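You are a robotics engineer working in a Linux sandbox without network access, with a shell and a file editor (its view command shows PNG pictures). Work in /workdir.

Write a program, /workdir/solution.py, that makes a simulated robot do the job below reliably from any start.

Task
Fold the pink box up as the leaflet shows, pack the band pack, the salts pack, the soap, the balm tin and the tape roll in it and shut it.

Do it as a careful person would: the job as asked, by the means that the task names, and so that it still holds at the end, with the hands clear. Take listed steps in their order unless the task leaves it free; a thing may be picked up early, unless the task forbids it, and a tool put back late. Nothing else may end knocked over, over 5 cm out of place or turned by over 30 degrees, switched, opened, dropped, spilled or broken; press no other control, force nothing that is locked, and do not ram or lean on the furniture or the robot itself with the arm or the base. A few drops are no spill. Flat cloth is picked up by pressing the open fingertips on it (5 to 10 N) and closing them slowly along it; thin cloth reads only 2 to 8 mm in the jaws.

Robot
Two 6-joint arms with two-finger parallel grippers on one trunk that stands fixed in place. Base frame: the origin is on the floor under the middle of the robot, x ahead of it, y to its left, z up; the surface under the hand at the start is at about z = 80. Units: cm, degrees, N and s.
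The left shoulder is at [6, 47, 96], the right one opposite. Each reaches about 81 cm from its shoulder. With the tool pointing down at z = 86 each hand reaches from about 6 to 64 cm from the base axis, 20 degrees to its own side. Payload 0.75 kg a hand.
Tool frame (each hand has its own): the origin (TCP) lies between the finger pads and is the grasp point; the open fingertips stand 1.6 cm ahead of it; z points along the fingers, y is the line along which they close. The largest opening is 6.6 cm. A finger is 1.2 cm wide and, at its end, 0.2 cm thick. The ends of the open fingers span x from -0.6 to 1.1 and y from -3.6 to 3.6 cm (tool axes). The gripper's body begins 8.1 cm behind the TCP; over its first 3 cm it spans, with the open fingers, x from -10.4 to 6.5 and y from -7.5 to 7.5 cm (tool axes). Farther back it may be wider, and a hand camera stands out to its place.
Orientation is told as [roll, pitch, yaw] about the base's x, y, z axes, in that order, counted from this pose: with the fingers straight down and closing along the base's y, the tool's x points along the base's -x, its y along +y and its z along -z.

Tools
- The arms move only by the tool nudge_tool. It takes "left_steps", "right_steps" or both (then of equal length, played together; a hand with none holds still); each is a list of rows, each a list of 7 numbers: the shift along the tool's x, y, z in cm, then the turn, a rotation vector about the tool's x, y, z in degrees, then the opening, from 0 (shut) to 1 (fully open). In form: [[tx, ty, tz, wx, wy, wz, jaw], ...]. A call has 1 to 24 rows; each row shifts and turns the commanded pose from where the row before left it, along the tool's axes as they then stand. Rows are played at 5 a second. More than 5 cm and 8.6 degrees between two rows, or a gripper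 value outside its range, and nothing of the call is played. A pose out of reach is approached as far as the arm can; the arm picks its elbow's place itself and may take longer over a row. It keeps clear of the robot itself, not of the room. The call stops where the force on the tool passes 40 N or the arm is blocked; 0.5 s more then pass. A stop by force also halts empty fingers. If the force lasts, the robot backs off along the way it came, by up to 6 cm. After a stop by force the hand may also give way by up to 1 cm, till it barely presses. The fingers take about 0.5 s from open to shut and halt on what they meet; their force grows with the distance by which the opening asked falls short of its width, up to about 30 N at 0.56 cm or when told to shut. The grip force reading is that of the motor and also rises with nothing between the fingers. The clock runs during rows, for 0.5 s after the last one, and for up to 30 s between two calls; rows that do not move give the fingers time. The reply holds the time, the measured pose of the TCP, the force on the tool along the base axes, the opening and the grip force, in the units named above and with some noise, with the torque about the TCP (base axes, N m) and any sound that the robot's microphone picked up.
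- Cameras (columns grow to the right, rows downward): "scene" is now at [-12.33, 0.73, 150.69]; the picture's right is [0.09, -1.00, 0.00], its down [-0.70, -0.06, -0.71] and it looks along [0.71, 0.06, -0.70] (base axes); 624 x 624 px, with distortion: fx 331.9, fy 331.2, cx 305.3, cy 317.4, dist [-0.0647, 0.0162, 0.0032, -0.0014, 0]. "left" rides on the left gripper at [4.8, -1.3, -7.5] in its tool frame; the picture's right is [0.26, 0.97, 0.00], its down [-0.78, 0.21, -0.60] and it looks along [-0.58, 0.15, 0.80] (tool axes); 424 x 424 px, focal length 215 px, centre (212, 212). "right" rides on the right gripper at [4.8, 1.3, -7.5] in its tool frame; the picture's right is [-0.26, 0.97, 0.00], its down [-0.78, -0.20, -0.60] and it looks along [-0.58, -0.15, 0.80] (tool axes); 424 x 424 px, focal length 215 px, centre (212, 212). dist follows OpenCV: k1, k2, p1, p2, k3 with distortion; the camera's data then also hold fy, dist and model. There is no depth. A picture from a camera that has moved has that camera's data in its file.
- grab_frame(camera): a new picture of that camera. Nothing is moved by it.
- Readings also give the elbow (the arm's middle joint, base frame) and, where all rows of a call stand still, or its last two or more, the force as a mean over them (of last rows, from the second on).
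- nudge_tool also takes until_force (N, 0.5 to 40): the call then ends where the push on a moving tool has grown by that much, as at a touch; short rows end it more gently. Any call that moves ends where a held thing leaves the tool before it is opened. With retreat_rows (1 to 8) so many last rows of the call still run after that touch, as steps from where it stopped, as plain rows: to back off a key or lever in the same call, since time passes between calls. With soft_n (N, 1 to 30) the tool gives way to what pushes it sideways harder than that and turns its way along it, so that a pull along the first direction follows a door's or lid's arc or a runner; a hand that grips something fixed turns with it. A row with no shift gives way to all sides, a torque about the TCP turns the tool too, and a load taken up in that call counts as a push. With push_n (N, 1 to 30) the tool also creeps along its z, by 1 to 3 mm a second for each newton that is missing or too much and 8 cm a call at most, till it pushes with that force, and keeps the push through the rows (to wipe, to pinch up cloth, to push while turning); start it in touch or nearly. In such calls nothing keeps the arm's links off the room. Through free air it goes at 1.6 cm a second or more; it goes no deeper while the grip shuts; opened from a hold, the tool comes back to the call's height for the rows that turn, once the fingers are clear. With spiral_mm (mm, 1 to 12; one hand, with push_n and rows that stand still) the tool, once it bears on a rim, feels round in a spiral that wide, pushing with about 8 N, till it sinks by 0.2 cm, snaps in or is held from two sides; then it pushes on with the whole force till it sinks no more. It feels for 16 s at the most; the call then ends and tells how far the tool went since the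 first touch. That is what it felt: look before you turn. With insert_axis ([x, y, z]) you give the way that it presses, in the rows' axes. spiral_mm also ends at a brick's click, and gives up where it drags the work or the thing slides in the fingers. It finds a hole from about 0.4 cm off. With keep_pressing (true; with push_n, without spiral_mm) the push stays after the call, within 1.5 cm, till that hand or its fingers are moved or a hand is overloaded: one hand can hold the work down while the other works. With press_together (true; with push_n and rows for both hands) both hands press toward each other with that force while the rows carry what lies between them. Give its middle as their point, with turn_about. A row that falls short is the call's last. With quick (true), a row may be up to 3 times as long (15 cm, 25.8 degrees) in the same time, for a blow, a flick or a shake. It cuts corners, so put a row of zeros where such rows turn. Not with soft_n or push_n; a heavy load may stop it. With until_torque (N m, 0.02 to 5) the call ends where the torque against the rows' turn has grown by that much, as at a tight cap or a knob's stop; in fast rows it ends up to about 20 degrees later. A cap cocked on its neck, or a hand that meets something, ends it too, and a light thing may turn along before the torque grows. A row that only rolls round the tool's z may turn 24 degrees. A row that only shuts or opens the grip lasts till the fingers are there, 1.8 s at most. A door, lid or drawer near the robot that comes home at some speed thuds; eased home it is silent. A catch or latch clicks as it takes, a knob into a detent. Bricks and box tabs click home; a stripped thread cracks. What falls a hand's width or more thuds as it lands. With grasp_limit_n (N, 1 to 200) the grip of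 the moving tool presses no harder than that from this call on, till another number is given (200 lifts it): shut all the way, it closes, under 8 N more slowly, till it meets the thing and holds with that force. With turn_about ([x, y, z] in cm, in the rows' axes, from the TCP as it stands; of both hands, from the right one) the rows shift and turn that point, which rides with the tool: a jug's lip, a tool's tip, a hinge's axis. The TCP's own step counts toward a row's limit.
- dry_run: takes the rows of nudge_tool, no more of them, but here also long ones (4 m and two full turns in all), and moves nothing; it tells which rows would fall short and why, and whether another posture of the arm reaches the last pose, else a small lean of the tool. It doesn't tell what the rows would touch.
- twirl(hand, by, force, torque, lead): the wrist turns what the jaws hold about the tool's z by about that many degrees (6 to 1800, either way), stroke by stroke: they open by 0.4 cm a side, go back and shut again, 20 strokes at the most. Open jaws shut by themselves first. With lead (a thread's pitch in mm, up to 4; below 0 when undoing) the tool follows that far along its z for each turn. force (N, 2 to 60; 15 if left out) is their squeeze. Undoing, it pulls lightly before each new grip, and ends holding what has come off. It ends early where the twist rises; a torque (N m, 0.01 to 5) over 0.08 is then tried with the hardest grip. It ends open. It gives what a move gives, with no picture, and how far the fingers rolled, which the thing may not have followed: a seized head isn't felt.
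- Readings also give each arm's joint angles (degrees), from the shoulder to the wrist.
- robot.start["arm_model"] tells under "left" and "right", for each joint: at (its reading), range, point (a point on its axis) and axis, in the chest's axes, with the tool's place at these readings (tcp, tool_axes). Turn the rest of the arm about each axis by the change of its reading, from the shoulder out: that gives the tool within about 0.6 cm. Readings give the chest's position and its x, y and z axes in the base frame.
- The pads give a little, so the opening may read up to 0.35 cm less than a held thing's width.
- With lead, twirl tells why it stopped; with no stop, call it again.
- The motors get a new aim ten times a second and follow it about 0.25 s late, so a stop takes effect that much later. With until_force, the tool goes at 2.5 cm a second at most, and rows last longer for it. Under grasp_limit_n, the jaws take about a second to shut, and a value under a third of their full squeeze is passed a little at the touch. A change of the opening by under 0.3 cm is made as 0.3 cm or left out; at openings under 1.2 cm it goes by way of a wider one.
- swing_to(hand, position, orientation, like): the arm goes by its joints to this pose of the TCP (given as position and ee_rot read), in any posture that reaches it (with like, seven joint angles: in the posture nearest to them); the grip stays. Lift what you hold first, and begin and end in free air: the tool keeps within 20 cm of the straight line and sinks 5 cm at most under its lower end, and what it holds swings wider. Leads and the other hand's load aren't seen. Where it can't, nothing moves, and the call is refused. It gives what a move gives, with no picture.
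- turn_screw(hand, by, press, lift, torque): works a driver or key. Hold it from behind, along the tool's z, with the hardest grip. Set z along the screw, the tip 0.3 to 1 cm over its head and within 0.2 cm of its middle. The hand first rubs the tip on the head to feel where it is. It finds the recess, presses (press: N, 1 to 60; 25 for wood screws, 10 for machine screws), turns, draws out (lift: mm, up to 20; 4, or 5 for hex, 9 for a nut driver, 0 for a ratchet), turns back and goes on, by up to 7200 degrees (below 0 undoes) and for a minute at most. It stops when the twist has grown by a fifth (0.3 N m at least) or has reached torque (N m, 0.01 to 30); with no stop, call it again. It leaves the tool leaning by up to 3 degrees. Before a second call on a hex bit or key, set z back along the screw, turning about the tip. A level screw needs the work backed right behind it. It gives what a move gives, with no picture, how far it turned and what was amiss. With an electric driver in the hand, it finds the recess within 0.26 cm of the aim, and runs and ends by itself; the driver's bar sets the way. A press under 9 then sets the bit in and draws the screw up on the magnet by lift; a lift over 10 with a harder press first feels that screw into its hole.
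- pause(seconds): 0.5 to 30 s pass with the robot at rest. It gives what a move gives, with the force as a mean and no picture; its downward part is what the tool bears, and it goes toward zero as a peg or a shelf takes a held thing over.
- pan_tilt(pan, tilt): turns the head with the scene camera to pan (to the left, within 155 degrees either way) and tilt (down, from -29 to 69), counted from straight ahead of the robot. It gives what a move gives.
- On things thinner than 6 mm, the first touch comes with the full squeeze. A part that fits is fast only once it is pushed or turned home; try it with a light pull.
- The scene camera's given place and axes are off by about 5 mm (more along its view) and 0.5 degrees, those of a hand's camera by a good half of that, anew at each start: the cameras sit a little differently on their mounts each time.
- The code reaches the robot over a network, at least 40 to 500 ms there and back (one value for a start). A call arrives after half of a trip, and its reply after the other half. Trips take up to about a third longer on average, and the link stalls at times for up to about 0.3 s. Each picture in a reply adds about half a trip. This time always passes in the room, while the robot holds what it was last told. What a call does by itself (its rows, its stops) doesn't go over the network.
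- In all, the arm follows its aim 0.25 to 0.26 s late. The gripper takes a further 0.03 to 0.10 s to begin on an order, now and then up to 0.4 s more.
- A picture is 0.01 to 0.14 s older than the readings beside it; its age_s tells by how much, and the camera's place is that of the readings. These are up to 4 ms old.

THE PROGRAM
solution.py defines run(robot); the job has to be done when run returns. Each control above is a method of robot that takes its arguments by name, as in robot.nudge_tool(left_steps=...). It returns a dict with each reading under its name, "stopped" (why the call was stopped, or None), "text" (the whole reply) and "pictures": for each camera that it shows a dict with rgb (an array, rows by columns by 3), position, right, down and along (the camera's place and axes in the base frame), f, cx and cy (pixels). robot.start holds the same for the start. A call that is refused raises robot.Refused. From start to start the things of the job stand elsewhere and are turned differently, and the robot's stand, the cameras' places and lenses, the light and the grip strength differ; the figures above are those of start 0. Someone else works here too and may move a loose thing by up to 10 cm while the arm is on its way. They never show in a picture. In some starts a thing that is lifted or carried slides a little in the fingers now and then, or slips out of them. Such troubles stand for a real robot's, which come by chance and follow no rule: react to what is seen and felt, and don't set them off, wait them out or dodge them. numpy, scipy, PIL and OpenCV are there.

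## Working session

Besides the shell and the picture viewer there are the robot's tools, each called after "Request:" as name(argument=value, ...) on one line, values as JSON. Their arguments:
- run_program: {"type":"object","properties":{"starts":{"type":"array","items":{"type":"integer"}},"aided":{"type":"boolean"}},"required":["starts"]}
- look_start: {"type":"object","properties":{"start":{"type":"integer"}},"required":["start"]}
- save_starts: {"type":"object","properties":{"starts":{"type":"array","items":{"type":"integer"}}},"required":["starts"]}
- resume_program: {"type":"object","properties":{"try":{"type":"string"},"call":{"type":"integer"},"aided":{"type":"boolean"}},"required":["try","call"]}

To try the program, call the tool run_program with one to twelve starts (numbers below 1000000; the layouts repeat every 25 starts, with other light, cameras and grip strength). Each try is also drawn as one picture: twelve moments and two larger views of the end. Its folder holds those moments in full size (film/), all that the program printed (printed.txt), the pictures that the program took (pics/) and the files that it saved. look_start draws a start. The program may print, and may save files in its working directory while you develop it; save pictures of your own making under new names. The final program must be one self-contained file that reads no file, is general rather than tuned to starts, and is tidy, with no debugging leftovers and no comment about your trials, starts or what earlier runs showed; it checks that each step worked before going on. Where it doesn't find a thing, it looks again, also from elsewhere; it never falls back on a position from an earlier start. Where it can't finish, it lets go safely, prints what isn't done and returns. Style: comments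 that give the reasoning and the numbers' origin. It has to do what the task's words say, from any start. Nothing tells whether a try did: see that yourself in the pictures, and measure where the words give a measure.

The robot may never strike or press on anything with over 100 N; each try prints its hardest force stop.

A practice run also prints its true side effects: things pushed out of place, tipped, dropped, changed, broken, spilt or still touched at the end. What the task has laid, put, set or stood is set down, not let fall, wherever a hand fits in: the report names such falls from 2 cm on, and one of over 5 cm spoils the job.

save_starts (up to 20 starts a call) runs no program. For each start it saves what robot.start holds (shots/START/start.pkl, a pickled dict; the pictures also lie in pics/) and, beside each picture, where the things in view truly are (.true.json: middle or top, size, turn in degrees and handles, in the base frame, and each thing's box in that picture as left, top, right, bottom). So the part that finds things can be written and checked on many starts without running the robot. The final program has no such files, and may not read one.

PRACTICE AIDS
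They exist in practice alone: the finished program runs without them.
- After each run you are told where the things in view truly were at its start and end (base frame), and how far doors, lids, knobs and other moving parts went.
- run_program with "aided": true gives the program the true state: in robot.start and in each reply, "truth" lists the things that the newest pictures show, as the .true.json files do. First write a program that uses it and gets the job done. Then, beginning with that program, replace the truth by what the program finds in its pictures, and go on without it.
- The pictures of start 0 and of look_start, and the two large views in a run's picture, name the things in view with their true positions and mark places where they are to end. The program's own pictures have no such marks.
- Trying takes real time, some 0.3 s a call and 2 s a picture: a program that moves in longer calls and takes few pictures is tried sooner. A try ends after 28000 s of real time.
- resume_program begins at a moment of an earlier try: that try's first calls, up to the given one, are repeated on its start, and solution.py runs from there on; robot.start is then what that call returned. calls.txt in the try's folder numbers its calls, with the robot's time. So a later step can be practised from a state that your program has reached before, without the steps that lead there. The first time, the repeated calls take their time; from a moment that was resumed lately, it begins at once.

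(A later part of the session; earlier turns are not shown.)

```bash
cd /workdir; python3 -c "
import json,pickle
def T(i):
    t={}
    for c in ('scene','left','right'):
        t.update({d['name']:d for d in json.load(open(f'shots/{i}/pics/000_{c}.true.json'))['things']})
    return t
for i in range(20,25):
    t=T(i)
    b=t['pink box']; tr=t.get('dark goods tray',{}); ti=t.get('hold timer',{})
    print(i,b['centre'],b['size'],b['yaw'],t['pink box inside']['size'],'tray',tr.get('centre'),tr.get('yaw'),'timer',ti.get('centre'))
print(set(n for i in range(25) for n in T(i)))
for i in range(25):
    t=T(i)
    print(i,[(t[n]['centre'][:2],t[n]['yaw']) for n in ('band pack','salts pack','soap','balm tin','tape roll') if n in t], t['band pack']['size'])
for i in range(25):
  for n,d in T(i).items():
    if n.startswith('pink box ') and n not in ('pink box left front ear','pink box wall top','pink box front wall','pink box inner wall','pink box inside'): print(i,d)
"
python3 -c "
import cv2, numpy as np
ims=[cv2.imread(f'shots/{i}/pics/000_scene.png') for i in range(25)]
for k in range(2):
    a=[cv2.resize(x,(416,416),interpolation=cv2.INTER_AREA) for x in ims[8+9*k:8+9*k+9]]
    while len(a)<9: a.append(a[0]*0)
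    cv2.imwrite(f'v/sc{k}.png',np.vstack([np.hstack(a[:3]),np.hstack(a[3:6]),np.hstack(a[6:])]))
"
```

```text
20 [50.5, 35.1, 80.1] [22.3, 16.3, 0.3] 5.0 [19.6, 12.6] tray None None timer None
21 [49.8, 25.8, 80.1] [22.3, 16.3, 0.3] 36.0 [19.6, 12.6] tray [46.0, -9.0, 80.5] -90.0 timer [62.5, -14.5, 82.9]
22 [40.1, 24.0, 80.1] [22.3, 16.3, 0.3] 11.0 [19.6, 12.6] tray [35.5, -8.6, 80.5] -92.0 timer [52.5, -14.5, 82.9]
23 [41.4, 20.3, 80.1] [22.3, 16.3, 0.3] -2.0 [19.6, 12.6] tray [34.1, -20.2, 80.5] -179.0 timer [52.5, -14.5, 82.9]
24 [51.8, 17.2, 80.1] [22.3, 16.3, 0.3] 21.0 [19.6, 12.6] tray [41.0, -14.0, 80.5] -90.0 timer None
{'clear key', 'pink box left front ear', 'band pack', 'add key', 'start key', 'pink box right side', 'pink box left lid wing', 'pink box front wall', 'tape roll', 'pink box right front ear', 'pink box wall top', 'balm tin', 'dark goods tray', 'pink box left side', 'pink box inside', 'salts pack', 'pink box', 'soap', 'pink box inner wall', 'strap ring', 'pink box lid', 'hold timer', 'pink box left back ear', 'pink box back wall'}
0 [([42.6, -4.0], -84.0), ([35.2, -4.2], -91.0), ([27.9, -4.6], -85.0), ([39.6, -13.9], -87.0), ([31.1, -14.4], -87.0)] [7.0, 4.0, 2.2]
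1 [([43.5, 0.6], -87.0), ([36.1, 0.8], -94.0), ([28.8, 0.7], -88.0), ([40.0, -9.2], -90.0), ([31.5, -9.2], -90.0)] [7.0, 4.0, 2.2]
2 [([53.5, -4.4], -87.0), ([46.1, -4.2], -94.0), ([38.8, -4.3], -88.0), ([50.0, -14.2], -90.0), ([41.5, -14.2], -90.0)] [7.0, 4.0, 2.2]
3 [([48.5, 5.6], -87.0), ([41.1, 5.8], -94.0), ([33.8, 5.7], -88.0), ([45.0, -4.2], -90.0), ([36.5, -4.2], -90.0)] [7.0, 4.0, 2.2]
4 [([52.9, 1.3], -87.0), ([45.5, 1.4], -94.0), ([38.2, 1.3], -88.0), ([49.4, -8.6], -90.0), ([40.9, -8.6], -90.0)] [7.0, 4.0, 2.2]
5 [([43.5, -4.4], -87.0), ([36.1, -4.2], -94.0), ([28.8, -4.3], -88.0), ([40.0, -14.2], -90.0), ([31.5, -14.2], -90.0)] [7.0, 4.0, 2.2]
6 [([30.2, -11.8], -6.0), ([28.8, -19.1], -13.0), ([27.7, -26.3], -7.0), ([39.3, -16.8], -9.0), ([37.9, -25.2], -9.0)] [7.0, 4.0, 2.2]
7 [([53.5, 5.6], -87.0), ([46.1, 5.8], -94.0), ([38.8, 5.7], -88.0), ([50.0, -4.2], -90.0), ([41.5, -4.2], -90.0)] [7.0, 4.0, 2.2]
8 [([39.4, -18.9], 179.0), ([40.0, -11.5], 172.0), ([40.4, -4.2], 178.0), ([29.8, -14.8], 176.0), ([30.4, -6.3], 176.0)] [7.0, 4.0, 2.2]
9 [([29.6, 2.0], 2.0), ([29.3, -5.4], -5.0), ([29.3, -12.7], 1.0), ([39.4, -1.7], -1.0), ([39.2, -10.2], -1.0)] [7.0, 4.0, 2.2]
10 [([47.1, -16.3], -87.0), ([39.7, -16.1], -94.0), ([32.4, -16.1], -88.0), ([43.6, -26.1], -90.0), ([35.1, -26.1], -90.0)] [7.0, 4.0, 2.2]
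11 [([43.5, -9.4], -87.0), ([36.1, -9.2], -94.0), ([28.8, -9.3], -88.0), ([40.0, -19.2], -90.0), ([31.5, -19.2], -90.0)] [7.0, 4.0, 2.2]
12 [([43.4, -15.1], -88.0), ([36.0, -14.8], -95.0), ([28.7, -14.8], -89.0), ([39.7, -24.9], -91.0), ([31.2, -24.8], -91.0)] [7.0, 4.0, 2.2]
13 [([48.5, 0.6], -87.0), ([41.1, 0.8], -94.0), ([33.8, 0.7], -88.0), ([45.0, -9.2], -90.0), ([36.5, -9.2], -90.0)] [7.0, 4.0, 2.2]
14 [([52.2, -5.7], -87.0), ([44.8, -5.5], -94.0), ([37.5, -5.5], -88.0), ([48.7, -15.5], -90.0), ([40.2, -15.4], -90.0)] [7.0, 4.0, 2.2]
15 [([52.2, 6.0], -85.0), ([44.8, 6.0], -92.0), ([37.5, 5.7], -86.0), ([49.0, -3.9], -88.0), ([40.5, -4.1], -88.0)] [7.0, 4.0, 2.2]
16 [([48.5, -4.4], -87.0), ([41.1, -4.2], -94.0), ([33.8, -4.3], -88.0), ([45.0, -14.2], -90.0), ([36.5, -14.2], -90.0)] [7.0, 4.0, 2.2]
17 [([48.0, -9.2], -89.0), ([40.6, -8.7], -96.0), ([33.3, -8.5], -90.0), ([44.1, -18.8], -92.0), ([35.6, -18.5], -92.0)] [7.0, 4.0, 2.2]
18 [([34.2, -12.8], 10.0), ([34.9, -20.2], 3.0), ([35.9, -27.4], 9.0), ([44.4, -15.1], 7.0), ([45.4, -23.5], 7.0)] [7.0, 4.0, 2.2]
19 [([43.5, -4.4], -87.0), ([36.1, -4.2], -94.0), ([28.8, -4.3], -88.0), ([40.0, -14.2], -90.0), ([31.5, -14.2], -90.0)] [7.0, 4.0, 2.2]
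20 [([52.7, 6.0], -89.0), ([45.3, 6.6], -96.0), ([38.0, 6.8], -90.0), ([48.8, -3.6], -92.0), ([40.3, -3.2], -92.0)] [7.0, 4.0, 2.2]
21 [([53.5, -4.4], -87.0), ([46.1, -4.2], -94.0), ([38.8, -4.3], -88.0), ([50.0, -14.2], -90.0), ([41.5, -14.2], -90.0)] [7.0, 4.0, 2.2]
22 [([43.1, -4.3], -89.0), ([35.7, -3.9], -96.0), ([28.4, -3.7], -90.0), ([39.3, -14.0], -92.0), ([30.8, -13.7], -92.0)] [7.0, 4.0, 2.2]
23 [([38.8, -27.5], -176.0), ([38.9, -20.1], 177.0), ([38.6, -12.8], -177.0), ([28.9, -24.3], -179.0), ([28.7, -15.8], -179.0)] [7.0, 4.0, 2.2]
24 [([48.5, -9.4], -87.0), ([41.1, -9.2], -94.0), ([33.8, -9.3], -88.0), ([45.0, -19.2], -90.0), ([36.5, -19.2], -90.0)] [7.0, 4.0, 2.2]
1 {'name': 'pink box left side', 'centre': [35.4, 19.9, 80.1], 'moves': 'turns', 'axis': [-0.53, 0.85, 0.0], 'pivot': [37.5, 21.2, 80.1], 'now': 0.0, 'shut_open': [90.0, 0.0], 'box': [360, 52, 424, 133]}
1 {'name': 'pink box left back ear', 'centre': [29.8, 28.9, 80.1], 'handles': [[29.5, 31.2, 80.1]], 'moves': 'turns', 'axis': [0.85, 0.53, 0.0], 'pivot': [31.2, 26.5, 80.1], 'now': 0.0, 'shut_open': [90.0, 0.0]}
2 {'name': 'pink box left side', 'centre': [31.0, 24.1, 80.1], 'moves': 'turns', 'axis': [-0.02, 1.0, 0.0], 'pivot': [33.4, 24.2, 80.1], 'now': -0.0, 'shut_open': [90.0, 0.0]}
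2 {'name': 'pink box left back ear', 'centre': [30.8, 34.7, 80.1], 'handles': [[31.7, 36.8, 80.1]], 'moves': 'turns', 'axis': [1.0, 0.02, 0.0], 'pivot': [30.8, 31.9, 80.1], 'now': 0.0, 'shut_open': [90.0, 0.0]}
2 {'name': 'pink box back wall', 'centre': [44.4, 35.0, 80.1], 'moves': 'turns', 'axis': [1.0, 0.02, 0.0], 'pivot': [44.4, 32.5, 80.1], 'now': -0.0, 'shut_open': [90.0, 0.0]}
2 {'name': 'pink box right side', 'centre': [58.2, 24.7, 80.1], 'moves': 'turns', 'axis': [0.02, -1.0, 0.0], 'pivot': [55.7, 24.6, 80.1], 'now': 0.0, 'shut_open': [90.0, 0.0]}
3 {'name': 'pink box left side', 'centre': [31.0, 38.1, 80.1], 'moves': 'turns', 'axis': [0.13, 0.99, 0.0], 'pivot': [33.5, 37.8, 80.1], 'now': 0.0, 'shut_open': [90.0, 0.0]}
4 {'name': 'pink box left side', 'centre': [37.8, 31.3, 80.1], 'moves': 'turns', 'axis': [0.22, 0.97, 0.0], 'pivot': [40.2, 30.8, 80.1], 'now': 0.0, 'shut_open': [90.0, 0.0]}
4 {'name': 'pink box left back ear', 'centre': [40.2, 41.6, 80.1], 'handles': [[41.6, 43.5, 80.1]], 'moves': 'turns', 'axis': [0.97, -0.22, 0.0], 'pivot': [39.5, 39.0, 80.1], 'now': 0.0, 'shut_open': [90.0, 0.0]}
4 {'name': 'pink box back wall', 'centre': [53.5, 38.7, 80.1], 'moves': 'turns', 'axis': [0.97, -0.22, 0.0], 'pivot': [52.9, 36.3, 80.1], 'now': -0.0, 'shut_open': [90.0, 0.0]}
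4 {'name': 'pink box right front ear', 'centre': [62.0, 14.8, 80.1], 'handles': [[61.0, 12.7, 80.1]], 'moves': 'turns', 'axis': [-0.97, 0.22, 0.0], 'pivot': [62.7, 17.6, 80.1], 'now': -0.0, 'shut_open': [90.0, 0.0]}
5 {'name': 'pink box left side', 'centre': [27.7, 25.9, 80.1], 'moves': 'turns', 'axis': [-0.06, 1.0, 0.0], 'pivot': [30.1, 26.1, 80.1], 'now': 0.0, 'shut_open': [90.0, 0.0]}
6 {'name': 'pink box right front ear', 'centre': [46.0, 3.7, 80.1], 'handles': [[44.4, 2.0, 80.1]], 'moves': 'turns', 'axis': [-0.84, 0.54, 0.0], 'pivot': [47.6, 6.1, 80.1], 'now': -0.0, 'shut_open': [90.0, 0.0], 'box': [353, 159, 396, 174]}
6 {'name': 'pink box left side', 'centre': [28.8, 27.4, 80.1], 'moves': 'turns', 'axis': [0.54, 0.84, 0.0], 'pivot': [30.9, 26.1, 80.1], 'now': 0.0, 'shut_open': [90.0, 0.0]}
6 {'name': 'pink box right side', 'centre': [51.8, 12.8, 80.1], 'moves': 'turns', 'axis': [-0.54, -0.84, 0.0], 'pivot': [49.7, 14.1, 80.1], 'now': 0.0, 'shut_open': [90.0, 0.0], 'box': [394, 169, 424, 179]}
7 {'name': 'pink box left side', 'centre': [43.1, 31.2, 80.1], 'moves': 'turns', 'axis': [-0.15, 0.99, 0.0], 'pivot': [45.5, 31.5, 80.1], 'now': 0.0, 'shut_open': [90.0, 0.0]}
7 {'name': 'pink box left back ear', 'centre': [41.6, 41.6, 80.1], 'handles': [[42.2, 43.9, 80.1]], 'moves': 'turns', 'axis': [0.99, 0.15, 0.0], 'pivot': [41.9, 38.9, 80.1], 'now': 0.0, 'shut_open': [90.0, 0.0]}
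7 {'name': 'pink box back wall', 'centre': [55.0, 43.7, 80.1], 'moves': 'turns', 'axis': [0.99, 0.15, 0.0], 'pivot': [55.4, 41.2, 80.1], 'now': -0.0, 'shut_open': [90.0, 0.0]}
7 {'name': 'pink box left lid wing', 'centre': [41.1, 52.1, 80.1], 'handles': [[39.5, 53.1, 80.1]], 'moves': 'turns', 'axis': [-0.15, 0.99, 0.0], 'pivot': [43.0, 52.1, 80.1], 'now': 0.0, 'shut_open': [90.0, 0.0]}
8 {'name': 'pink box left side', 'centre': [31.7, 20.9, 80.1], 'moves': 'turns', 'axis': [-0.1, 0.99, 0.0], 'pivot': [34.2, 21.1, 80.1], 'now': 0.0, 'shut_open': [90.0, 0.0], 'box': [368, 60, 424, 112]}
8 {'name': 'pink box left back ear', 'centre': [30.7, 31.4, 80.1], 'handles': [[31.4, 33.6, 80.1]], 'moves': 'turns', 'axis': [0.99, 0.1, 0.0], 'pivot': [30.9, 28.6, 80.1], 'now': 0.0, 'shut_open': [90.0, 0.0]}
8 {'name': 'pink box back wall', 'centre': [44.2, 32.8, 80.1], 'moves': 'turns', 'axis': [0.99, 0.1, 0.0], 'pivot': [44.4, 30.4, 80.1], 'now': -0.0, 'shut_open': [90.0, 0.0]}
8 {'name': 'pink box right side', 'centre': [58.8, 23.7, 80.1], 'moves': 'turns', 'axis': [0.1, -0.99, 0.0], 'pivot': [56.4, 23.4, 80.1], 'now': 0.0, 'shut_open': [90.0, 0.0]}
9 {'name': 'pink box left side', 'centre': [31.8, 26.7, 80.1], 'moves': 'turns', 'axis': [-0.12, 0.99, 0.0], 'pivot': [34.3, 27.0, 80.1], 'now': 0.0, 'shut_open': [90.0, 0.0]}
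10 {'name': 'pink box left side', 'centre': [35.3, 12.9, 80.1], 'moves': 'turns', 'axis': [0.15, 0.99, 0.0], 'pivot': [37.7, 12.5, 80.1], 'now': 0.0, 'shut_open': [90.0, 0.0], 'box': [378, 34, 424, 82]}
10 {'name': 'pink box left back ear', 'centre': [36.9, 23.3, 80.1], 'handles': [[38.2, 25.2, 80.1]], 'moves': 'turns', 'axis': [0.99, -0.15, 0.0], 'pivot': [36.4, 20.6, 80.1], 'now': 0.0, 'shut_open': [90.0, 0.0]}
10 {'name': 'pink box back wall', 'centre': [50.3, 21.4, 80.1], 'moves': 'turns', 'axis': [0.99, -0.15, 0.0], 'pivot': [50.0, 18.9, 80.1], 'now': -0.0, 'shut_open': [90.0, 0.0]}
11 {'name': 'pink box left side', 'centre': [29.5, 15.1, 80.1], 'moves': 'turns', 'axis': [-0.34, 0.94, 0.0], 'pivot': [31.9, 15.9, 80.1], 'now': 0.0, 'shut_open': [90.0, 0.0], 'box': [391, 2, 424, 66]}
11 {'name': 'pink box left back ear', 'centre': [26.0, 25.1, 80.1], 'handles': [[26.2, 27.4, 80.1]], 'moves': 'turns', 'axis': [0.94, 0.34, 0.0], 'pivot': [26.9, 22.5, 80.1], 'now': 0.0, 'shut_open': [90.0, 0.0]}
12 {'name': 'pink box left side', 'centre': [24.2, 18.4, 80.1], 'moves': 'turns', 'axis': [0.21, 0.98, 0.0], 'pivot': [26.6, 17.9, 80.1], 'now': 0.0, 'shut_open': [90.0, 0.0]}
12 {'name': 'pink box right front ear', 'centre': [48.6, 2.3, 80.1], 'handles': [[47.7, 0.1, 80.1]], 'moves': 'turns', 'axis': [-0.98, 0.21, 0.0], 'pivot': [49.3, 5.1, 80.1], 'now': -0.0, 'shut_open': [90.0, 0.0], 'box': [331, 161, 363, 165]}
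14 {'name': 'pink box left side', 'centre': [36.5, 29.9, 80.1], 'moves': 'turns', 'axis': [0.5, 0.87, 0.0], 'pivot': [38.6, 28.7, 80.1], 'now': 0.0, 'shut_open': [90.0, 0.0]}
14 {'name': 'pink box right front ear', 'centre': [54.7, 7.0, 80.1], 'handles': [[53.2, 5.2, 80.1]], 'moves': 'turns', 'axis': [-0.87, 0.5, 0.0], 'pivot': [56.2, 9.5, 80.1], 'now': -0.0, 'shut_open': [90.0, 0.0]}
15 {'name': 'pink box left side', 'centre': [31.5, 36.8, 80.1], 'moves': 'turns', 'axis': [0.02, 1.0, 0.0], 'pivot': [34.0, 36.8, 80.1], 'now': -0.0, 'shut_open': [90.0, 0.0]}
15 {'name': 'pink box left back ear', 'centre': [31.8, 47.4, 80.1], 'handles': [[32.8, 49.5, 80.1]], 'moves': 'turns', 'axis': [1.0, -0.02, 0.0], 'pivot': [31.6, 44.6, 80.1], 'now': 0.0, 'shut_open': [90.0, 0.0]}
16 {'name': 'pink box left side', 'centre': [36.0, 25.0, 80.1], 'moves': 'turns', 'axis': [0.05, 1.0, 0.0], 'pivot': [38.4, 24.9, 80.1], 'now': 0.0, 'shut_open': [90.0, 0.0]}
16 {'name': 'pink box left back ear', 'centre': [36.6, 35.6, 80.1], 'handles': [[37.6, 37.6, 80.1]], 'moves': 'turns', 'axis': [1.0, -0.05, 0.0], 'pivot': [36.3, 32.8, 80.1], 'now': 0.0, 'shut_open': [90.0, 0.0]}
17 {'name': 'pink box left side', 'centre': [30.8, 16.2, 80.1], 'moves': 'turns', 'axis': [-0.36, 0.93, 0.0], 'pivot': [33.1, 17.1, 80.1], 'now': 0.0, 'shut_open': [90.0, 0.0], 'box': [404, 12, 424, 72]}
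17 {'name': 'pink box back wall', 'centre': [39.7, 31.0, 80.1], 'moves': 'turns', 'axis': [0.93, 0.36, 0.0], 'pivot': [40.5, 28.7, 80.1], 'now': -0.0, 'shut_open': [90.0, 0.0]}
17 {'name': 'pink box left back ear', 'centre': [27.0, 26.1, 80.1], 'handles': [[27.2, 28.4, 80.1]], 'moves': 'turns', 'axis': [0.93, 0.36, 0.0], 'pivot': [27.9, 23.5, 80.1], 'now': 0.0, 'shut_open': [90.0, 0.0]}
17 {'name': 'pink box right side', 'centre': [56.2, 26.0, 80.1], 'moves': 'turns', 'axis': [0.36, -0.93, 0.0], 'pivot': [53.9, 25.1, 80.1], 'now': 0.0, 'shut_open': [90.0, 0.0]}
18 {'name': 'pink box left side', 'centre': [31.5, 17.0, 80.1], 'moves': 'turns', 'axis': [-0.1, 1.0, 0.0], 'pivot': [33.9, 17.3, 80.1], 'now': 0.0, 'shut_open': [90.0, 0.0]}
18 {'name': 'pink box left back ear', 'centre': [30.5, 27.6, 80.1], 'handles': [[31.3, 29.7, 80.1]], 'moves': 'turns', 'axis': [1.0, 0.1, 0.0], 'pivot': [30.7, 24.8, 80.1], 'now': 0.0, 'shut_open': [90.0, 0.0]}
18 {'name': 'pink box back wall', 'centre': [44.0, 28.9, 80.1], 'moves': 'turns', 'axis': [1.0, 0.1, 0.0], 'pivot': [44.3, 26.5, 80.1], 'now': -0.0, 'shut_open': [90.0, 0.0]}
19 {'name': 'pink box left side', 'centre': [31.8, 22.0, 80.1], 'moves': 'turns', 'axis': [-0.24, 0.97, 0.0], 'pivot': [34.2, 22.6, 80.1], 'now': 0.0, 'shut_open': [90.0, 0.0]}
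20 {'name': 'pink box left side', 'centre': [36.9, 33.9, 80.1], 'moves': 'turns', 'axis': [-0.09, 1.0, 0.0], 'pivot': [39.4, 34.1, 80.1], 'now': 0.0, 'shut_open': [90.0, 0.0]}
20 {'name': 'pink box back wall', 'centre': [49.5, 45.7, 80.1], 'moves': 'turns', 'axis': [1.0, 0.09, 0.0], 'pivot': [49.7, 43.3, 80.1], 'now': -0.0, 'shut_open': [90.0, 0.0]}
20 {'name': 'pink box left back ear', 'centre': [36.0, 44.4, 80.1], 'handles': [[36.8, 46.6, 80.1]], 'moves': 'turns', 'axis': [1.0, 0.09, 0.0], 'pivot': [36.1, 41.7, 80.1], 'now': 0.0, 'shut_open': [90.0, 0.0]}
20 {'name': 'pink box right side', 'centre': [64.0, 36.4, 80.1], 'moves': 'turns', 'axis': [0.09, -1.0, 0.0], 'pivot': [61.6, 36.2, 80.1], 'now': 0.0, 'shut_open': [90.0, 0.0]}
20 {'name': 'pink box lid', 'centre': [48.6, 55.8, 80.1], 'moves': 'turns', 'axis': [1.0, 0.09, 0.0], 'pivot': [49.3, 48.1, 80.1], 'now': 0.0, 'shut_open': [90.0, 0.0]}
21 {'name': 'pink box left side', 'centre': [38.8, 17.8, 80.1], 'moves': 'turns', 'axis': [-0.59, 0.81, 0.0], 'pivot': [40.8, 19.3, 80.1], 'now': 0.0, 'shut_open': [90.0, 0.0], 'box': [385, 102, 424, 148]}
21 {'name': 'pink box left back ear', 'centre': [32.6, 26.4, 80.1], 'handles': [[32.1, 28.7, 80.1]], 'moves': 'turns', 'axis': [0.81, 0.59, 0.0], 'pivot': [34.1, 24.1, 80.1], 'now': 0.0, 'shut_open': [90.0, 0.0]}
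21 {'name': 'pink box left lid wing', 'centre': [27.2, 35.4, 80.1], 'handles': [[25.4, 35.5, 80.1]], 'moves': 'turns', 'axis': [-0.59, 0.81, 0.0], 'pivot': [28.9, 36.3, 80.1], 'now': 0.0, 'shut_open': [90.0, 0.0]}
22 {'name': 'pink box left side', 'centre': [26.7, 21.4, 80.1], 'moves': 'turns', 'axis': [-0.19, 0.98, 0.0], 'pivot': [29.2, 21.9, 80.1], 'now': 0.0, 'shut_open': [90.0, 0.0]}
24 {'name': 'pink box left side', 'centre': [39.1, 12.4, 80.1], 'moves': 'turns', 'axis': [-0.36, 0.93, 0.0], 'pivot': [41.4, 13.3, 80.1], 'now': 0.0, 'shut_open': [90.0, 0.0], 'box': [353, 86, 424, 141]}
24 {'name': 'pink box left back ear', 'centre': [35.3, 22.3, 80.1], 'handles': [[35.5, 24.6, 80.1]], 'moves': 'turns', 'axis': [0.93, 0.36, 0.0], 'pivot': [36.2, 19.7, 80.1], 'now': 0.0, 'shut_open': [90.0, 0.0]}
24 {'name': 'pink box left lid wing', 'centre': [32.6, 32.4, 80.1], 'handles': [[30.8, 33.0, 80.1]], 'moves': 'turns', 'axis': [-0.36, 0.93, 0.0], 'pivot': [34.4, 32.8, 80.1], 'now': 0.0, 'shut_open': [90.0, 0.0]}
24 {'name': 'pink box back wall', 'centre': [48.0, 27.2, 80.1], 'moves': 'turns', 'axis': [0.93, 0.36, 0.0], 'pivot': [48.9, 24.9, 80.1], 'now': -0.0, 'shut_open': [90.0, 0.0]}
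```

View /workdir/v/sc0.png

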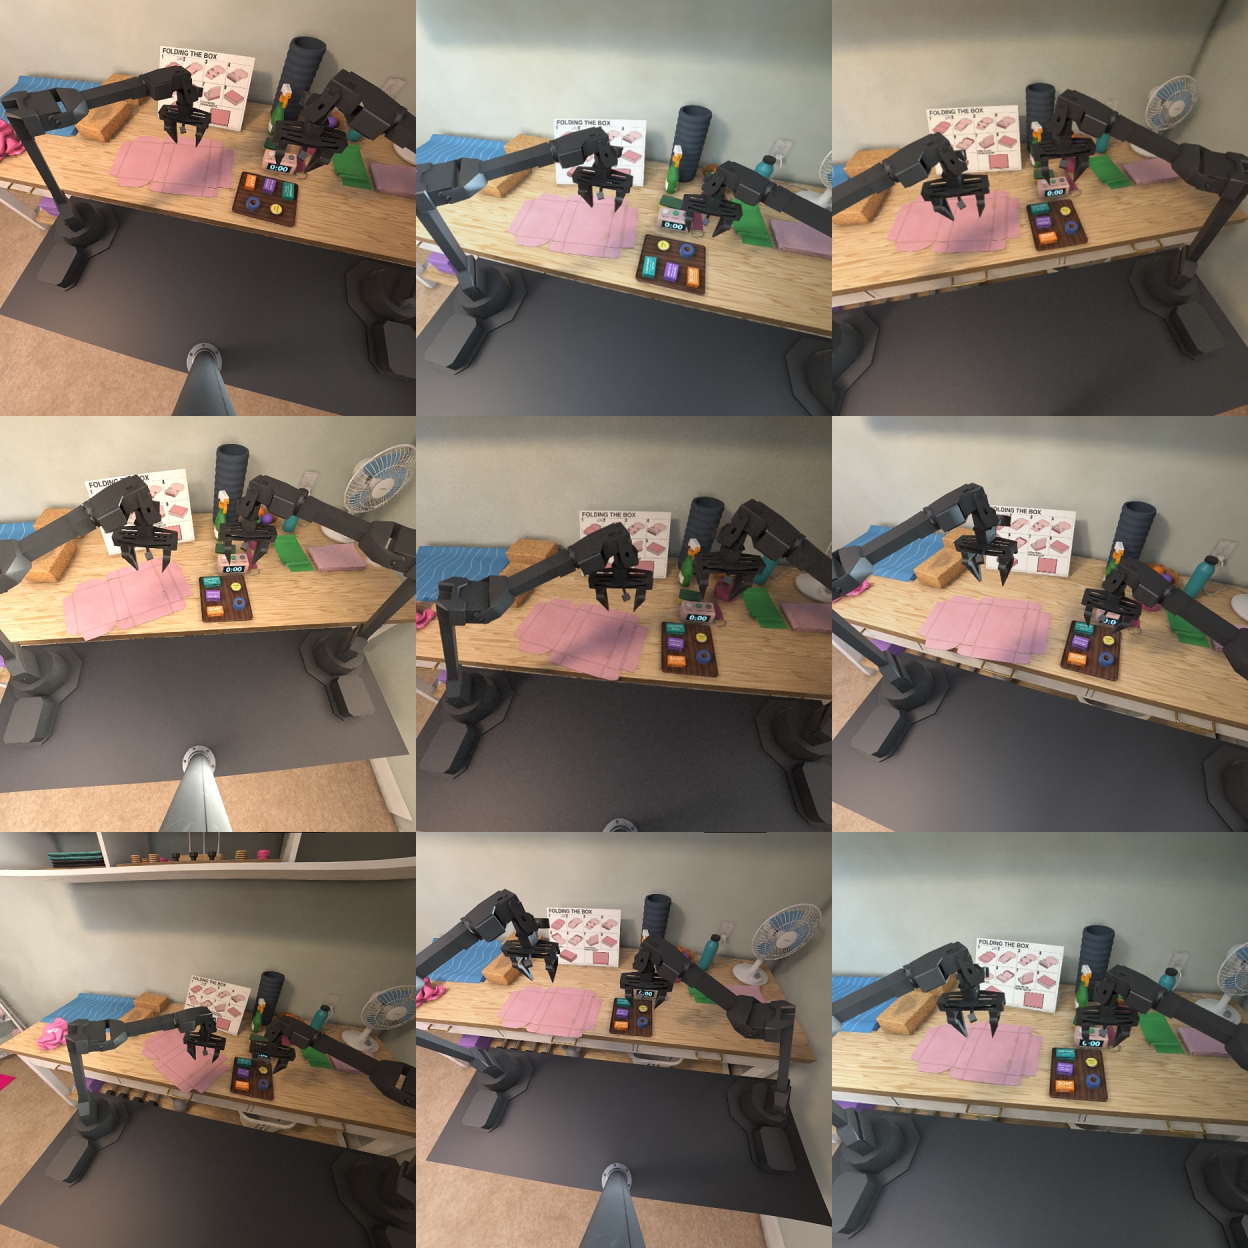

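View /workdir/v/sc1.png

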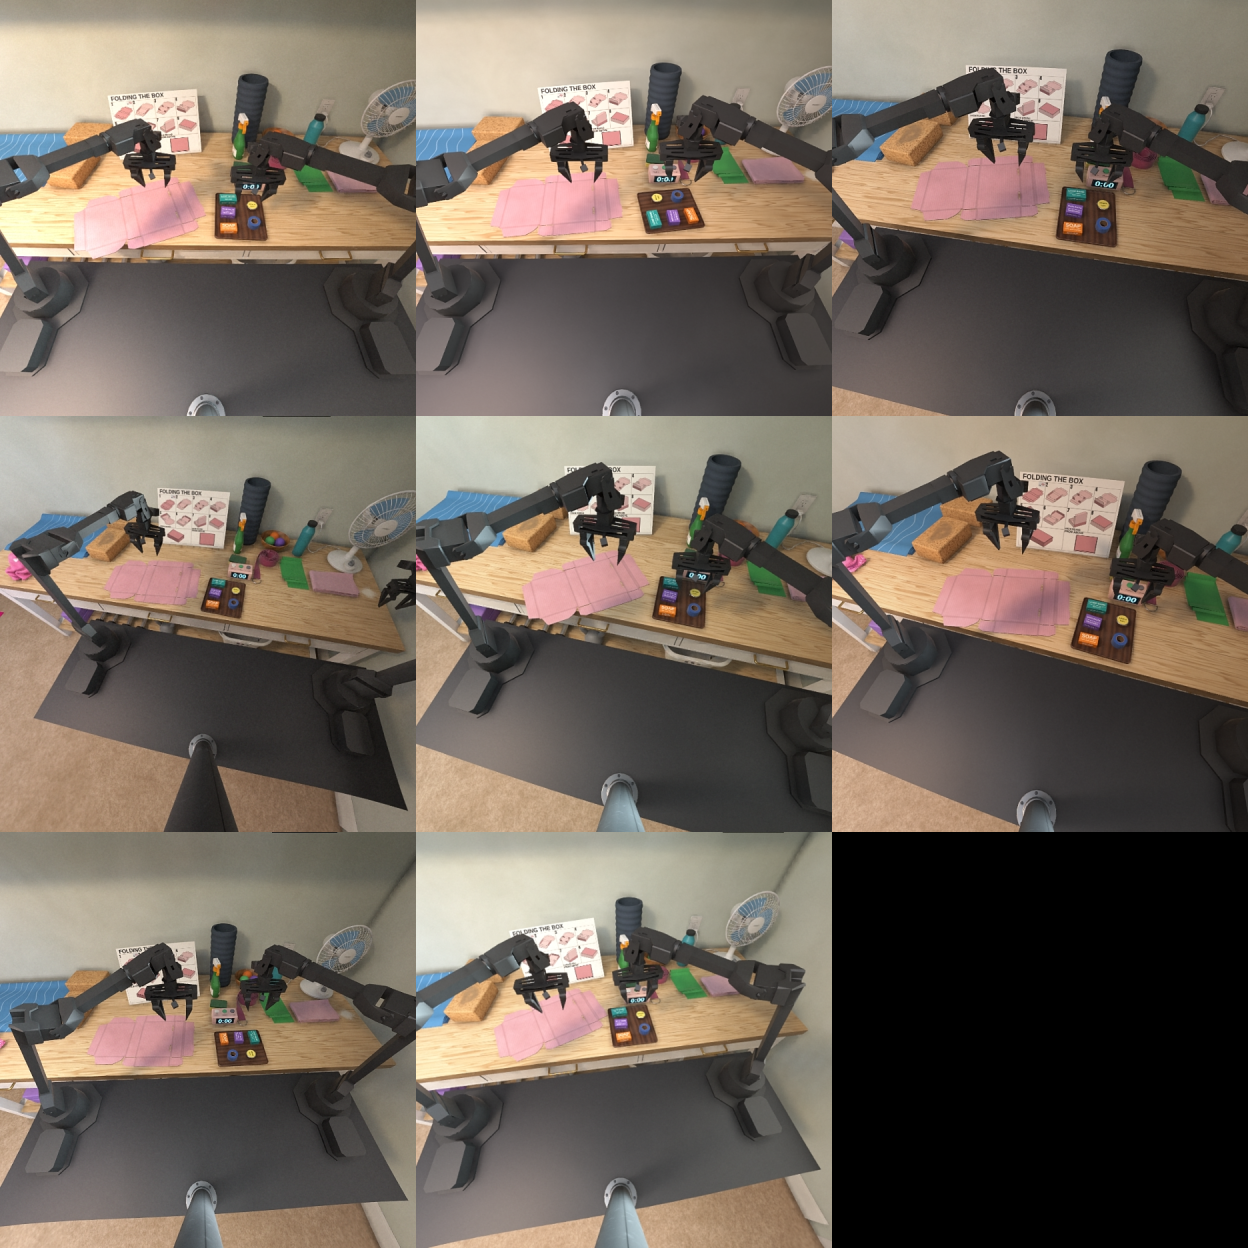

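```bash
mkdir -p /workdir/src; cd /workdir; cat > src/lib0.py <<'EOF'
import numpy as np, cv2, pickle, time, json
from scipy.spatial.transform import Rotation as Rot
np.set_printoptions(precision=2, suppress=True, linewidth=200)
R0 = np.diag([-1., 1., -1.])
def rpy(r, p, y): return Rot.from_euler('xyz', [r, p, y], degrees=True).as_matrix() @ R0
def to_rpy(R): return Rot.from_matrix(R @ R0.T).as_euler('xyz', degrees=True)
class B:
    def __init__(s, robot):
        s.r = robot; s.last = robot.start
        s.cmd = {h: s.meas(h) for h in ('left', 'right')}
        s.jaw = {h: min(1, s.last[h + '_grip_width'] / 6.6) for h in s.cmd}
    def meas(s, h):
        return np.array(s.last[h + '_position'], float), rpy(*s.last[h + '_ee_rot'])
    def rows(s, h, p, R, jaw, step=3., ang=8.):
        p0, Ra = s.cmd[h]
        rv = Rot.from_matrix(Ra.T @ R).as_rotvec()
        n = int(max(1, np.ceil(np.linalg.norm(p - p0) / step), np.ceil(np.degrees(np.linalg.norm(rv)) / ang)))
        out = []
        for i in range(n):
            Ri = Ra @ Rot.from_rotvec(rv * i / n).as_matrix()
            out.append([*map(float, Ri.T @ (p - p0) / n), *map(float, np.degrees(rv / n)), float(jaw)])
        return out
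    def go(s, h, p, R=None, jaw=None, step=3., ang=8., **kw):
        p = np.array(p, float); R = s.cmd[h][1] if R is None else R
        if jaw is not None: s.jaw[h] = jaw
        rows = s.rows(h, p, R, s.jaw[h], step, ang)
        for i in range(0, len(rows), 24):
            t=time.time()
            s.last = s.r.nudge_tool(**{h + '_steps': rows[i:i + 24]}, **kw)
        s.cmd[h] = (p, R)
        m = s.meas(h)
        print(h, 'cmd', p, to_rpy(R), 'meas', m[0], to_rpy(m[1]), 'F', s.last[h + '_force'], 'stop', s.last['stopped'], 'pics', list(s.last.get('pictures', {})), 't', s.last['time_s'], round(time.time()-t,2))
        return s.last
EOF
cat > src/e1.py <<'EOF'
def run(robot):
    b = B(robot)
    r=b.go('right', [35,-30,110], rpy(0,0,0))
    print(r['text']); print(r.keys())
    r=b.go('left', [35,30,115], rpy(0,0,0))
    r=robot.grab_frame(camera='scene'); print(r['text'], r.keys())
    r=b.go('left', [52,22,96], rpy(0,-45,0))
    r=robot.grab_frame(camera='left')
    print(r['truth'])
    r=b.go('left', [58,22,96], rpy(0,-50,-10))
    r=robot.grab_frame(camera='left')
    r=b.go('left', [45,28,100], rpy(0,25,0))
    r=robot.grab_frame(camera='left')
    r=b.go('left', [42,16,88], rpy(0,25,0))
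    r=robot.grab_frame(camera='left')
    r=b.go('left', [42,40,88], rpy(0,25,0))
    r=robot.grab_frame(camera='left')
    r=b.go('left', [32,20,86], rpy(0,0,0))
    r=robot.grab_frame(camera='left')
    print(robot.dry_run(left_steps=[[0,0,-20,0,0,0,1],[0,0,0,80,0,0,1]]))
EOF
cat src/lib0.py src/e1.py > solution.py
```

```text
(no output)
```

Request:
run_program(starts=[2], aided=true)

```text
start 2: the program ran to its end; ended at 17 s after 16 calls; force stops 0; side effects: none; picture: runs/003_start2/film.png
truly, at the start (base frame, cm): pink box middle [44.6, 24.4, 80.1], turned 1.0 degrees; band pack middle [53.5, -4.4, 81.5], turned -87.0 degrees; pink box inside top [44.6, 24.6, 80.3], turned 1.0 degrees; salts pack middle [46.1, -4.2, 81.6], turned -94.0 degrees; soap middle [38.8, -4.3, 81.3], turned -88.0 degrees; balm tin middle [50.0, -14.2, 81.3], turned -90.0 degrees; tape roll middle [41.5, -14.2, 81.6], turned -90.0 degrees; dark goods tray middle [46.0, -9.0, 80.5], turned -90.0 degrees; pink box left side middle [31.0, 24.1, 80.1], turned to -0.0 degrees (shut 90.0, open 0.0); pink box left front ear middle [31.2, 13.4, 80.1], turned to -0.0 degrees (shut 90.0, open 0.0); pink box front wall middle [44.8, 13.8, 80.1], turned to -0.0 degrees (shut 90.0, open 0.0); pink box left back ear middle [30.8, 34.7, 80.1], turned to 0.0 degrees (shut 90.0, open 0.0); pink box wall top middle [44.9, 11.0, 80.1], turned to -0.0 degrees (shut 90.0, open 0.0); pink box back wall middle [44.4, 35.0, 80.1], turned to -0.0 degrees (shut 90.0, open 0.0); pink box inner wall middle [44.9, 8.2, 80.1], turned to -0.0 degrees (shut 90.0, open 0.0); pink box right side middle [58.2, 24.7, 80.1], turned to 0.0 degrees (shut 90.0, open 0.0)
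truly, at the end (base frame, cm): pink box middle [44.6, 24.4, 80.1], turned 1.0 degrees; band pack middle [53.5, -4.4, 81.5], turned -87.0 degrees; pink box inside top [44.6, 24.6, 80.3], turned 1.0 degrees; salts pack middle [46.1, -4.2, 81.6], turned -94.0 degrees; soap middle [38.8, -4.3, 81.3], turned -88.0 degrees; balm tin middle [50.0, -14.2, 81.3], turned -90.0 degrees; tape roll middle [41.5, -14.2, 81.6], turned -90.0 degrees; pink box left side middle [31.0, 24.1, 80.1], turned to -0.0 degrees (shut 90.0, open 0.0); pink box left front ear middle [31.2, 13.4, 80.1], turned to -0.0 degrees (shut 90.0, open 0.0); pink box left back ear middle [30.8, 34.7, 80.1], turned to 0.0 degrees (shut 90.0, open 0.0); pink box front wall middle [44.8, 13.8, 80.1], turned to -0.0 degrees (shut 90.0, open 0.0); pink box wall top middle [44.9, 11.0, 80.1], turned to -0.0 degrees (shut 90.0, open 0.0); pink box inner wall middle [44.9, 8.2, 80.1], turned to -0.0 degrees (shut 90.0, open 0.0); pink box back wall middle [44.4, 35.0, 80.1], turned to -0.0 degrees (shut 90.0, open 0.0); pink box left lid wing middle [31.6, 45.2, 80.1], turned to 0.0 degrees (shut 90.0, open 0.0); pink box right side middle [58.2, 24.7, 80.1], turned to 0.0 degrees (shut 90.0, open 0.0)
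truly, parts that move: pink box left side turns from 90 (shut) to 0 (open) degrees: -0 at the start, -0 to -0 on the way, -0 at the end; pink box left front ear turns from 90 (shut) to 0 (open) degrees: -0 at the start, -0 to -0 on the way, -0 at the end; pink box front wall turns from 90 (shut) to 0 (open) degrees: -0 at the start, -0 to -0 on the way, -0 at the end; pink box left back ear turns from 90 (shut) to 0 (open) degrees: 0 at the start, 0 to 0 on the way, 0 at the end; pink box wall top turns from 90 (shut) to 0 (open) degrees: -0 at the start, -0 to -0 on the way, -0 at the end; pink box back wall turns from 90 (shut) to 0 (open) degrees: -0 at the start, -0 to -0 on the way, -0 at the end; pink box inner wall turns from 90 (shut) to 0 (open) degrees: -0 at the start, -0 to -0 on the way, -0 at the end; pink box right side turns from 90 (shut) to 0 (open) degrees: 0 at the start, 0 to 0 on the way, 0 at the end
op_z': [80.0, 80.3]}, {'name': 'band pack', 'centre': [53.5, -4.4, 81.5], 'size': [7.0, 4.0, 2.2], 'yaw': -87.0, 'tilt': 0, 'foot_top_z': [80.4, 82.6]}, {'name': 'pink box inside', 'top': [44.6, 24.6, 80.3], 'size': [19.6, 12.6], 'yaw': 1.0}, {'name': 'salts pack', 'centre': [46.1, -4.2, 81.6], 'size': [5.6, 4.0, 2.4], 'yaw': -94.0, 'tilt': 0, 'foot_top_z': [80.4, 82.8]}, {'name': 'soap', 'centre': [38.8, -4.3, 81.3], 'size': [6.2, 3.6, 1.9], 'yaw': -88.0, 'tilt': 0, 'foot_top_z': [80.4, 82.3]}, {'name': 'balm tin', 'centre': [50.0, -14.2, 81.3], 'size': [4.4, 4.4, 1.9], 'yaw': -90.0, 'tilt': 0, 'foot_top_z': [80.4, 82.3]}, {'name': 'tape roll', 'centre': [41.5, -14.2, 81.6], 'size': [4.7, 4.5, 2.5], 'yaw': -90.0, 'tilt': 0, 'foot_top_z': [80.4, 82.9]}, {'name': 'pink box left side', 'centre': [31.0, 24.1, 80.1], 'moves': 'turns', 'axis': [-0.02, 1.0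, 0.0], 'pivot': [33.4, 24.2, 80.1], 'now': -0.0, 'shut_open': [90.0, 0.0]}, {'name': 'pink box left front ear', 'centre': [31.2, 13.4, 80.1], 'handles': [[32.2, 11.1, 80.1]], 'moves': 'turns', 'axis': [-1.0, -0.02, 0.0], 'pivot': [31.1, 16.3, 80.1], 'now': -0.0, 'shut_open': [90.0, 0.0]}, {'name': 'pink box left back ear', 'centre': [30.8, 34.7, 80.1], 'handles': [[31.7, 36.8, 80.1]], 'moves': 'turns', 'axis': [1.0, 0.02, 0.0], 'pivot': [30.8, 31.9, 80.1], 'now': 0.0, 'shut_open': [90.0, 0.0]}, {'name': 'pink box front wall', 'centre': [44.8, 13.8, 80.1], 'moves': 'turns', 'axis': [-1.0, -0.02, 0.0], 'pivot': [44.8, 16.2, 80.1], 'now': -0.0, 'shut_open': [90.0, 0.0]}, {'name': 'pink box wall top', 'centre': [44.9, 11.0, 80.1], 'moves': 'turns', 'axis': [-1.0, -0.02, 0.0], 'pivot': [44.8, 11.3, 80.1], 'now': -0.0, 'shut_open': [90.0, 0.0]}, {'name': 'pink box inner wall', 'centre': [44.9, 8.2, 80.1], 'handles': [[44.9, 6.6, 80.1]], 'moves': 'turns', 'axis': [-1.0, -0.02, 0.0], 'pivot': [44.9, 10.7, 80.1], 'now': -0.0, 'shut_open': [90.0, 0.0]}, {'name': 'pink box back wall', 'centre': [44.4, 35.0, 80.1], 'moves': 'turns', 'axis': [1.0, 0.02, 0.0], 'pivot': [44.4, 32.5, 80.1], 'now': -0.0, 'shut_open': [90.0, 0.0]}, {'name': 'pink box left lid wing', 'centre': [31.6, 45.2, 80.1], 'handles': [[30.1, 46.3, 80.1]], 'moves': 'turns', 'axis': [-0.02, 1.0, 0.0], 'pivot': [33.5, 44.9, 80.1], 'now': 0.0, 'shut_open': [90.0, 0.0]}, {'name': 'pink box right side', 'centre': [58.2, 24.7, 80.1], 'moves': 'turns', 'axis': [0.02, -1.0, 0.0], 'pivot': [55.7, 24.6, 80.1], 'now': 0.0, 'shut_open': [90.0, 0.0]}], 'pictures': {}}
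```

```bash
cd /workdir; ls runs/003_start2 runs/003_start2/*/; cut -c1-400 runs/003_start2/printed.txt; cat runs/003_start2/calls.txt | cut -c1-200
```

```text
runs/003_start2:
calls.txt
film
film.png
pics
printed.txt
solution.py

runs/003_start2/film/:
00_0s.png
01_0s.png
02_4s.png
03_4s.png
04_4s.png
05_10s.png
06_10s.png
07_16s.png
08_16s.png
09_16s.png
10_17s.png
11_17s.png

runs/003_start2/pics/:
000_left.json
000_left.png
000_right.json
000_right.png
000_scene.json
000_scene.png
003_scene.json
003_scene.png
005_left.json
005_left.png
007_left.json
007_left.png
010_left.json
010_left.png
012_left.json
012_left.png
014_left.json
014_left.png
017_left.json
017_left.png
right cmd [ 35. -30. 110.] [0. 0. 0.] meas [ 35.44 -29.47 109.03] [-0.2  0.6 -0.1] F [8.1, 6.2, 2.0] stop None pics [] t 2.0 1.15
time_s: 2.0
left_position: [35.88, 21.45, 104.14]
left_ee_rot: [0.3, 0.5, -0.1]
left_force: [-0.5, -1.6, 1.3]
left_ft_torque: [0.12, -0.02, 0.03]
left_grip_width: 6.6
left_finger_force: 0.0
left_joint angles: [40.5, 6.9, 0.0, 84.9, 0.1, 88.8, 40.3]
left_elbow: [13.2, 40.79, 125.1]
right_position: [35.44, -29.47, 109.03]
right_ee_rot: [-0.2, 0.6, -0.1]
right_force: [8.1, 6.2, 2.0]
right_ft_torque: [0.1, -0.23, -0.02]
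right_grip_width: 6.6
right_finger_force: 0.1
right_joint angles: [30.7, -2.5, 0.0, 87.2, 0.2, 96.0, 30.8]
right_elbow: [9.98, -44.6, 126.19]
right joints allow a turn about the tool's z of: [140.0, -200.0]
chest position: [-0.01, 0.02, 96.01]
chest axes: [[1.0, 0.0, 0.0], [0.0, 1.0, 0.0], [0.0, 0.0, 1.0]]
head pan, tilt: [14.0, 56.4]
dict_keys(['stopped', 'text', 'time_s', 'left_position', 'left_ee_rot', 'left_force', 'left_ft_torque', 'left_grip_width', 'left_finger_force', 'left_joint angles', 'left_elbow', 'right_position', 'right_ee_rot', 'right_force', 'right_ft_torque', 'right_grip_width', 'right_finger_force', 'right_joint angles', 'right_elbow', "right joints allow a turn about the tool's z of", 'chest position', 'ches
left cmd [ 35.  30. 115.] [0. 0. 0.] meas [ 35.15  29.63 114.17] [ 0.6  1.2 -0.2] F [1.5, -0.4, -4.9] stop None pics [] t 3.6 0.94
taken dict_keys(['stopped', 'text', 'taken', 'truth', 'pictures'])
left cmd [52. 22. 96.] [  0. -45.   0.] meas [51.92 22.21 96.75] [ -1.3 -45.1   1.5] F [1.1, 0.7, 4.0] stop None pics [] t 6.1 1.37
[{'name': 'pink box', 'centre': [44.6, 24.4, 80.1], 'size': [22.3, 16.3, 0.3], 'yaw': 1.0, 'tilt': 0, 'foot_top_z': [80.0, 80.3]}, {'name': 'band pack', 'centre': [53.5, -4.4, 81.5], 'size': [7.0, 4.0, 2.2], 'yaw': -87.0, 'tilt': 0, 'foot_top_z': [80.4, 82.6]}, {'name': 'pink box inside', 'top': [44.6, 24.6, 80.3], 'size': [19.6, 12.6], 'yaw': 1.0}, {'name': 'salts pack', 'centre': [46.1, -4.2, 81
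left cmd [58. 22. 96.] [ -0. -50. -10.] meas [57.73 22.16 96.19] [ -0.6 -49.9  -9.2] F [-8.5, 4.6, 1.7] stop None pics [] t 7.3 0.64
left cmd [ 45.  28. 100.] [ 0. 25.  0.] meas [ 45.02  28.04 100.29] [-0.5 24.3 -0.5] F [-14.1, 5.3, -4.1] stop None pics [] t 10.0 1.42
left cmd [42. 16. 88.] [ 0. 25.  0.] meas [42.02 16.18 88.4 ] [-0.1 24.9 -0.3] F [-10.8, 8.2, 0.0] stop None pics [] t 11.8 1.11
left cmd [42. 40. 88.] [ 0. 25.  0.] meas [42.02 39.67 87.15] [-0.5 26.5 -0.2] F [12.3, -2.6, -1.9] stop None pics [] t 14.1 1.24
left cmd [32. 20. 86.] [0. 0. 0.] meas [32.09 20.41 85.47] [0.7 1.  0.2] F [6.8, -6.7, -2.6] stop None pics [] t 16.4 1.27
{'stopped': None, 'text': 'every row is in reach', 'every row is in reach': '', 'truth': [{'name': 'pink box', 'centre': [44.6, 24.4, 80.1], 'size': [22.3, 16.3, 0.3], 'yaw': 1.0, 'tilt': 0, 'foot_top_z': [80.0, 80.3]}, {'name': 'band pack', 'centre': [53.5, -4.4, 81.5], 'size': [7.0, 4.0, 2.2], 'yaw': -87.0, 'tilt': 0, 'foot_top_z': [80.4, 82.6]}, {'name': 'pink box inside', 'top': [44.6, 24.6, 8
1 2.0 s nudge_tool
2 3.6 s nudge_tool
3 3.6 s grab_frame
4 6.1 s nudge_tool
5 6.2 s grab_frame
6 7.3 s nudge_tool
7 7.3 s grab_frame
8 10.0 s nudge_tool
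9 10.0 s grab_frame
10 11.8 s nudge_tool
11 11.9 s grab_frame
12 14.1 s nudge_tool
13 14.2 s grab_frame
14 16.4 s nudge_tool
15 16.5 s grab_frame
16 16.6 s dry_run
```

```bash
cd /workdir; cat > mont.py <<'EOF'
import sys, cv2, numpy as np
out=sys.argv[1]; n=int(sys.argv[2]); sz=int(sys.argv[3]); fs=sys.argv[4:]
ims=[]
for f in fs:
    im=cv2.imread(f)
    h,w=im.shape[:2]
    im=cv2.resize(im,(sz,int(sz*h/w)),interpolation=cv2.INTER_CUBIC if sz>w else cv2.INTER_AREA)
    cv2.putText(im,f.split('/')[-1][:-4],(3,14),cv2.FONT_HERSHEY_SIMPLEX,.5,(0,255,255),1)
    ims.append(im)
H=max(i.shape[0] for i in ims)
ims=[np.pad(i,((0,H-i.shape[0]),(0,0),(0,0))) for i in ims]
while len(ims)%n: ims.append(ims[0]*0)
cv2.imwrite(out,np.vstack([np.hstack(ims[i:i+n]) for i in range(0,len(ims),n)]))
EOF
P=runs/003_start2/pics; python3 mont.py v/a.png 2 800 $P/010_left.png $P/012_left.png $P/014_left.png $P/017_left.png
python3 -c "
import cv2
im=cv2.rotate(cv2.imread('$P/007_left.png'),cv2.ROTATE_180)
cv2.imwrite('v/b.png',cv2.resize(im,None,fx=3.5,fy=3.5,interpolation=cv2.INTER_CUBIC))"
```

```text
(no output)
```

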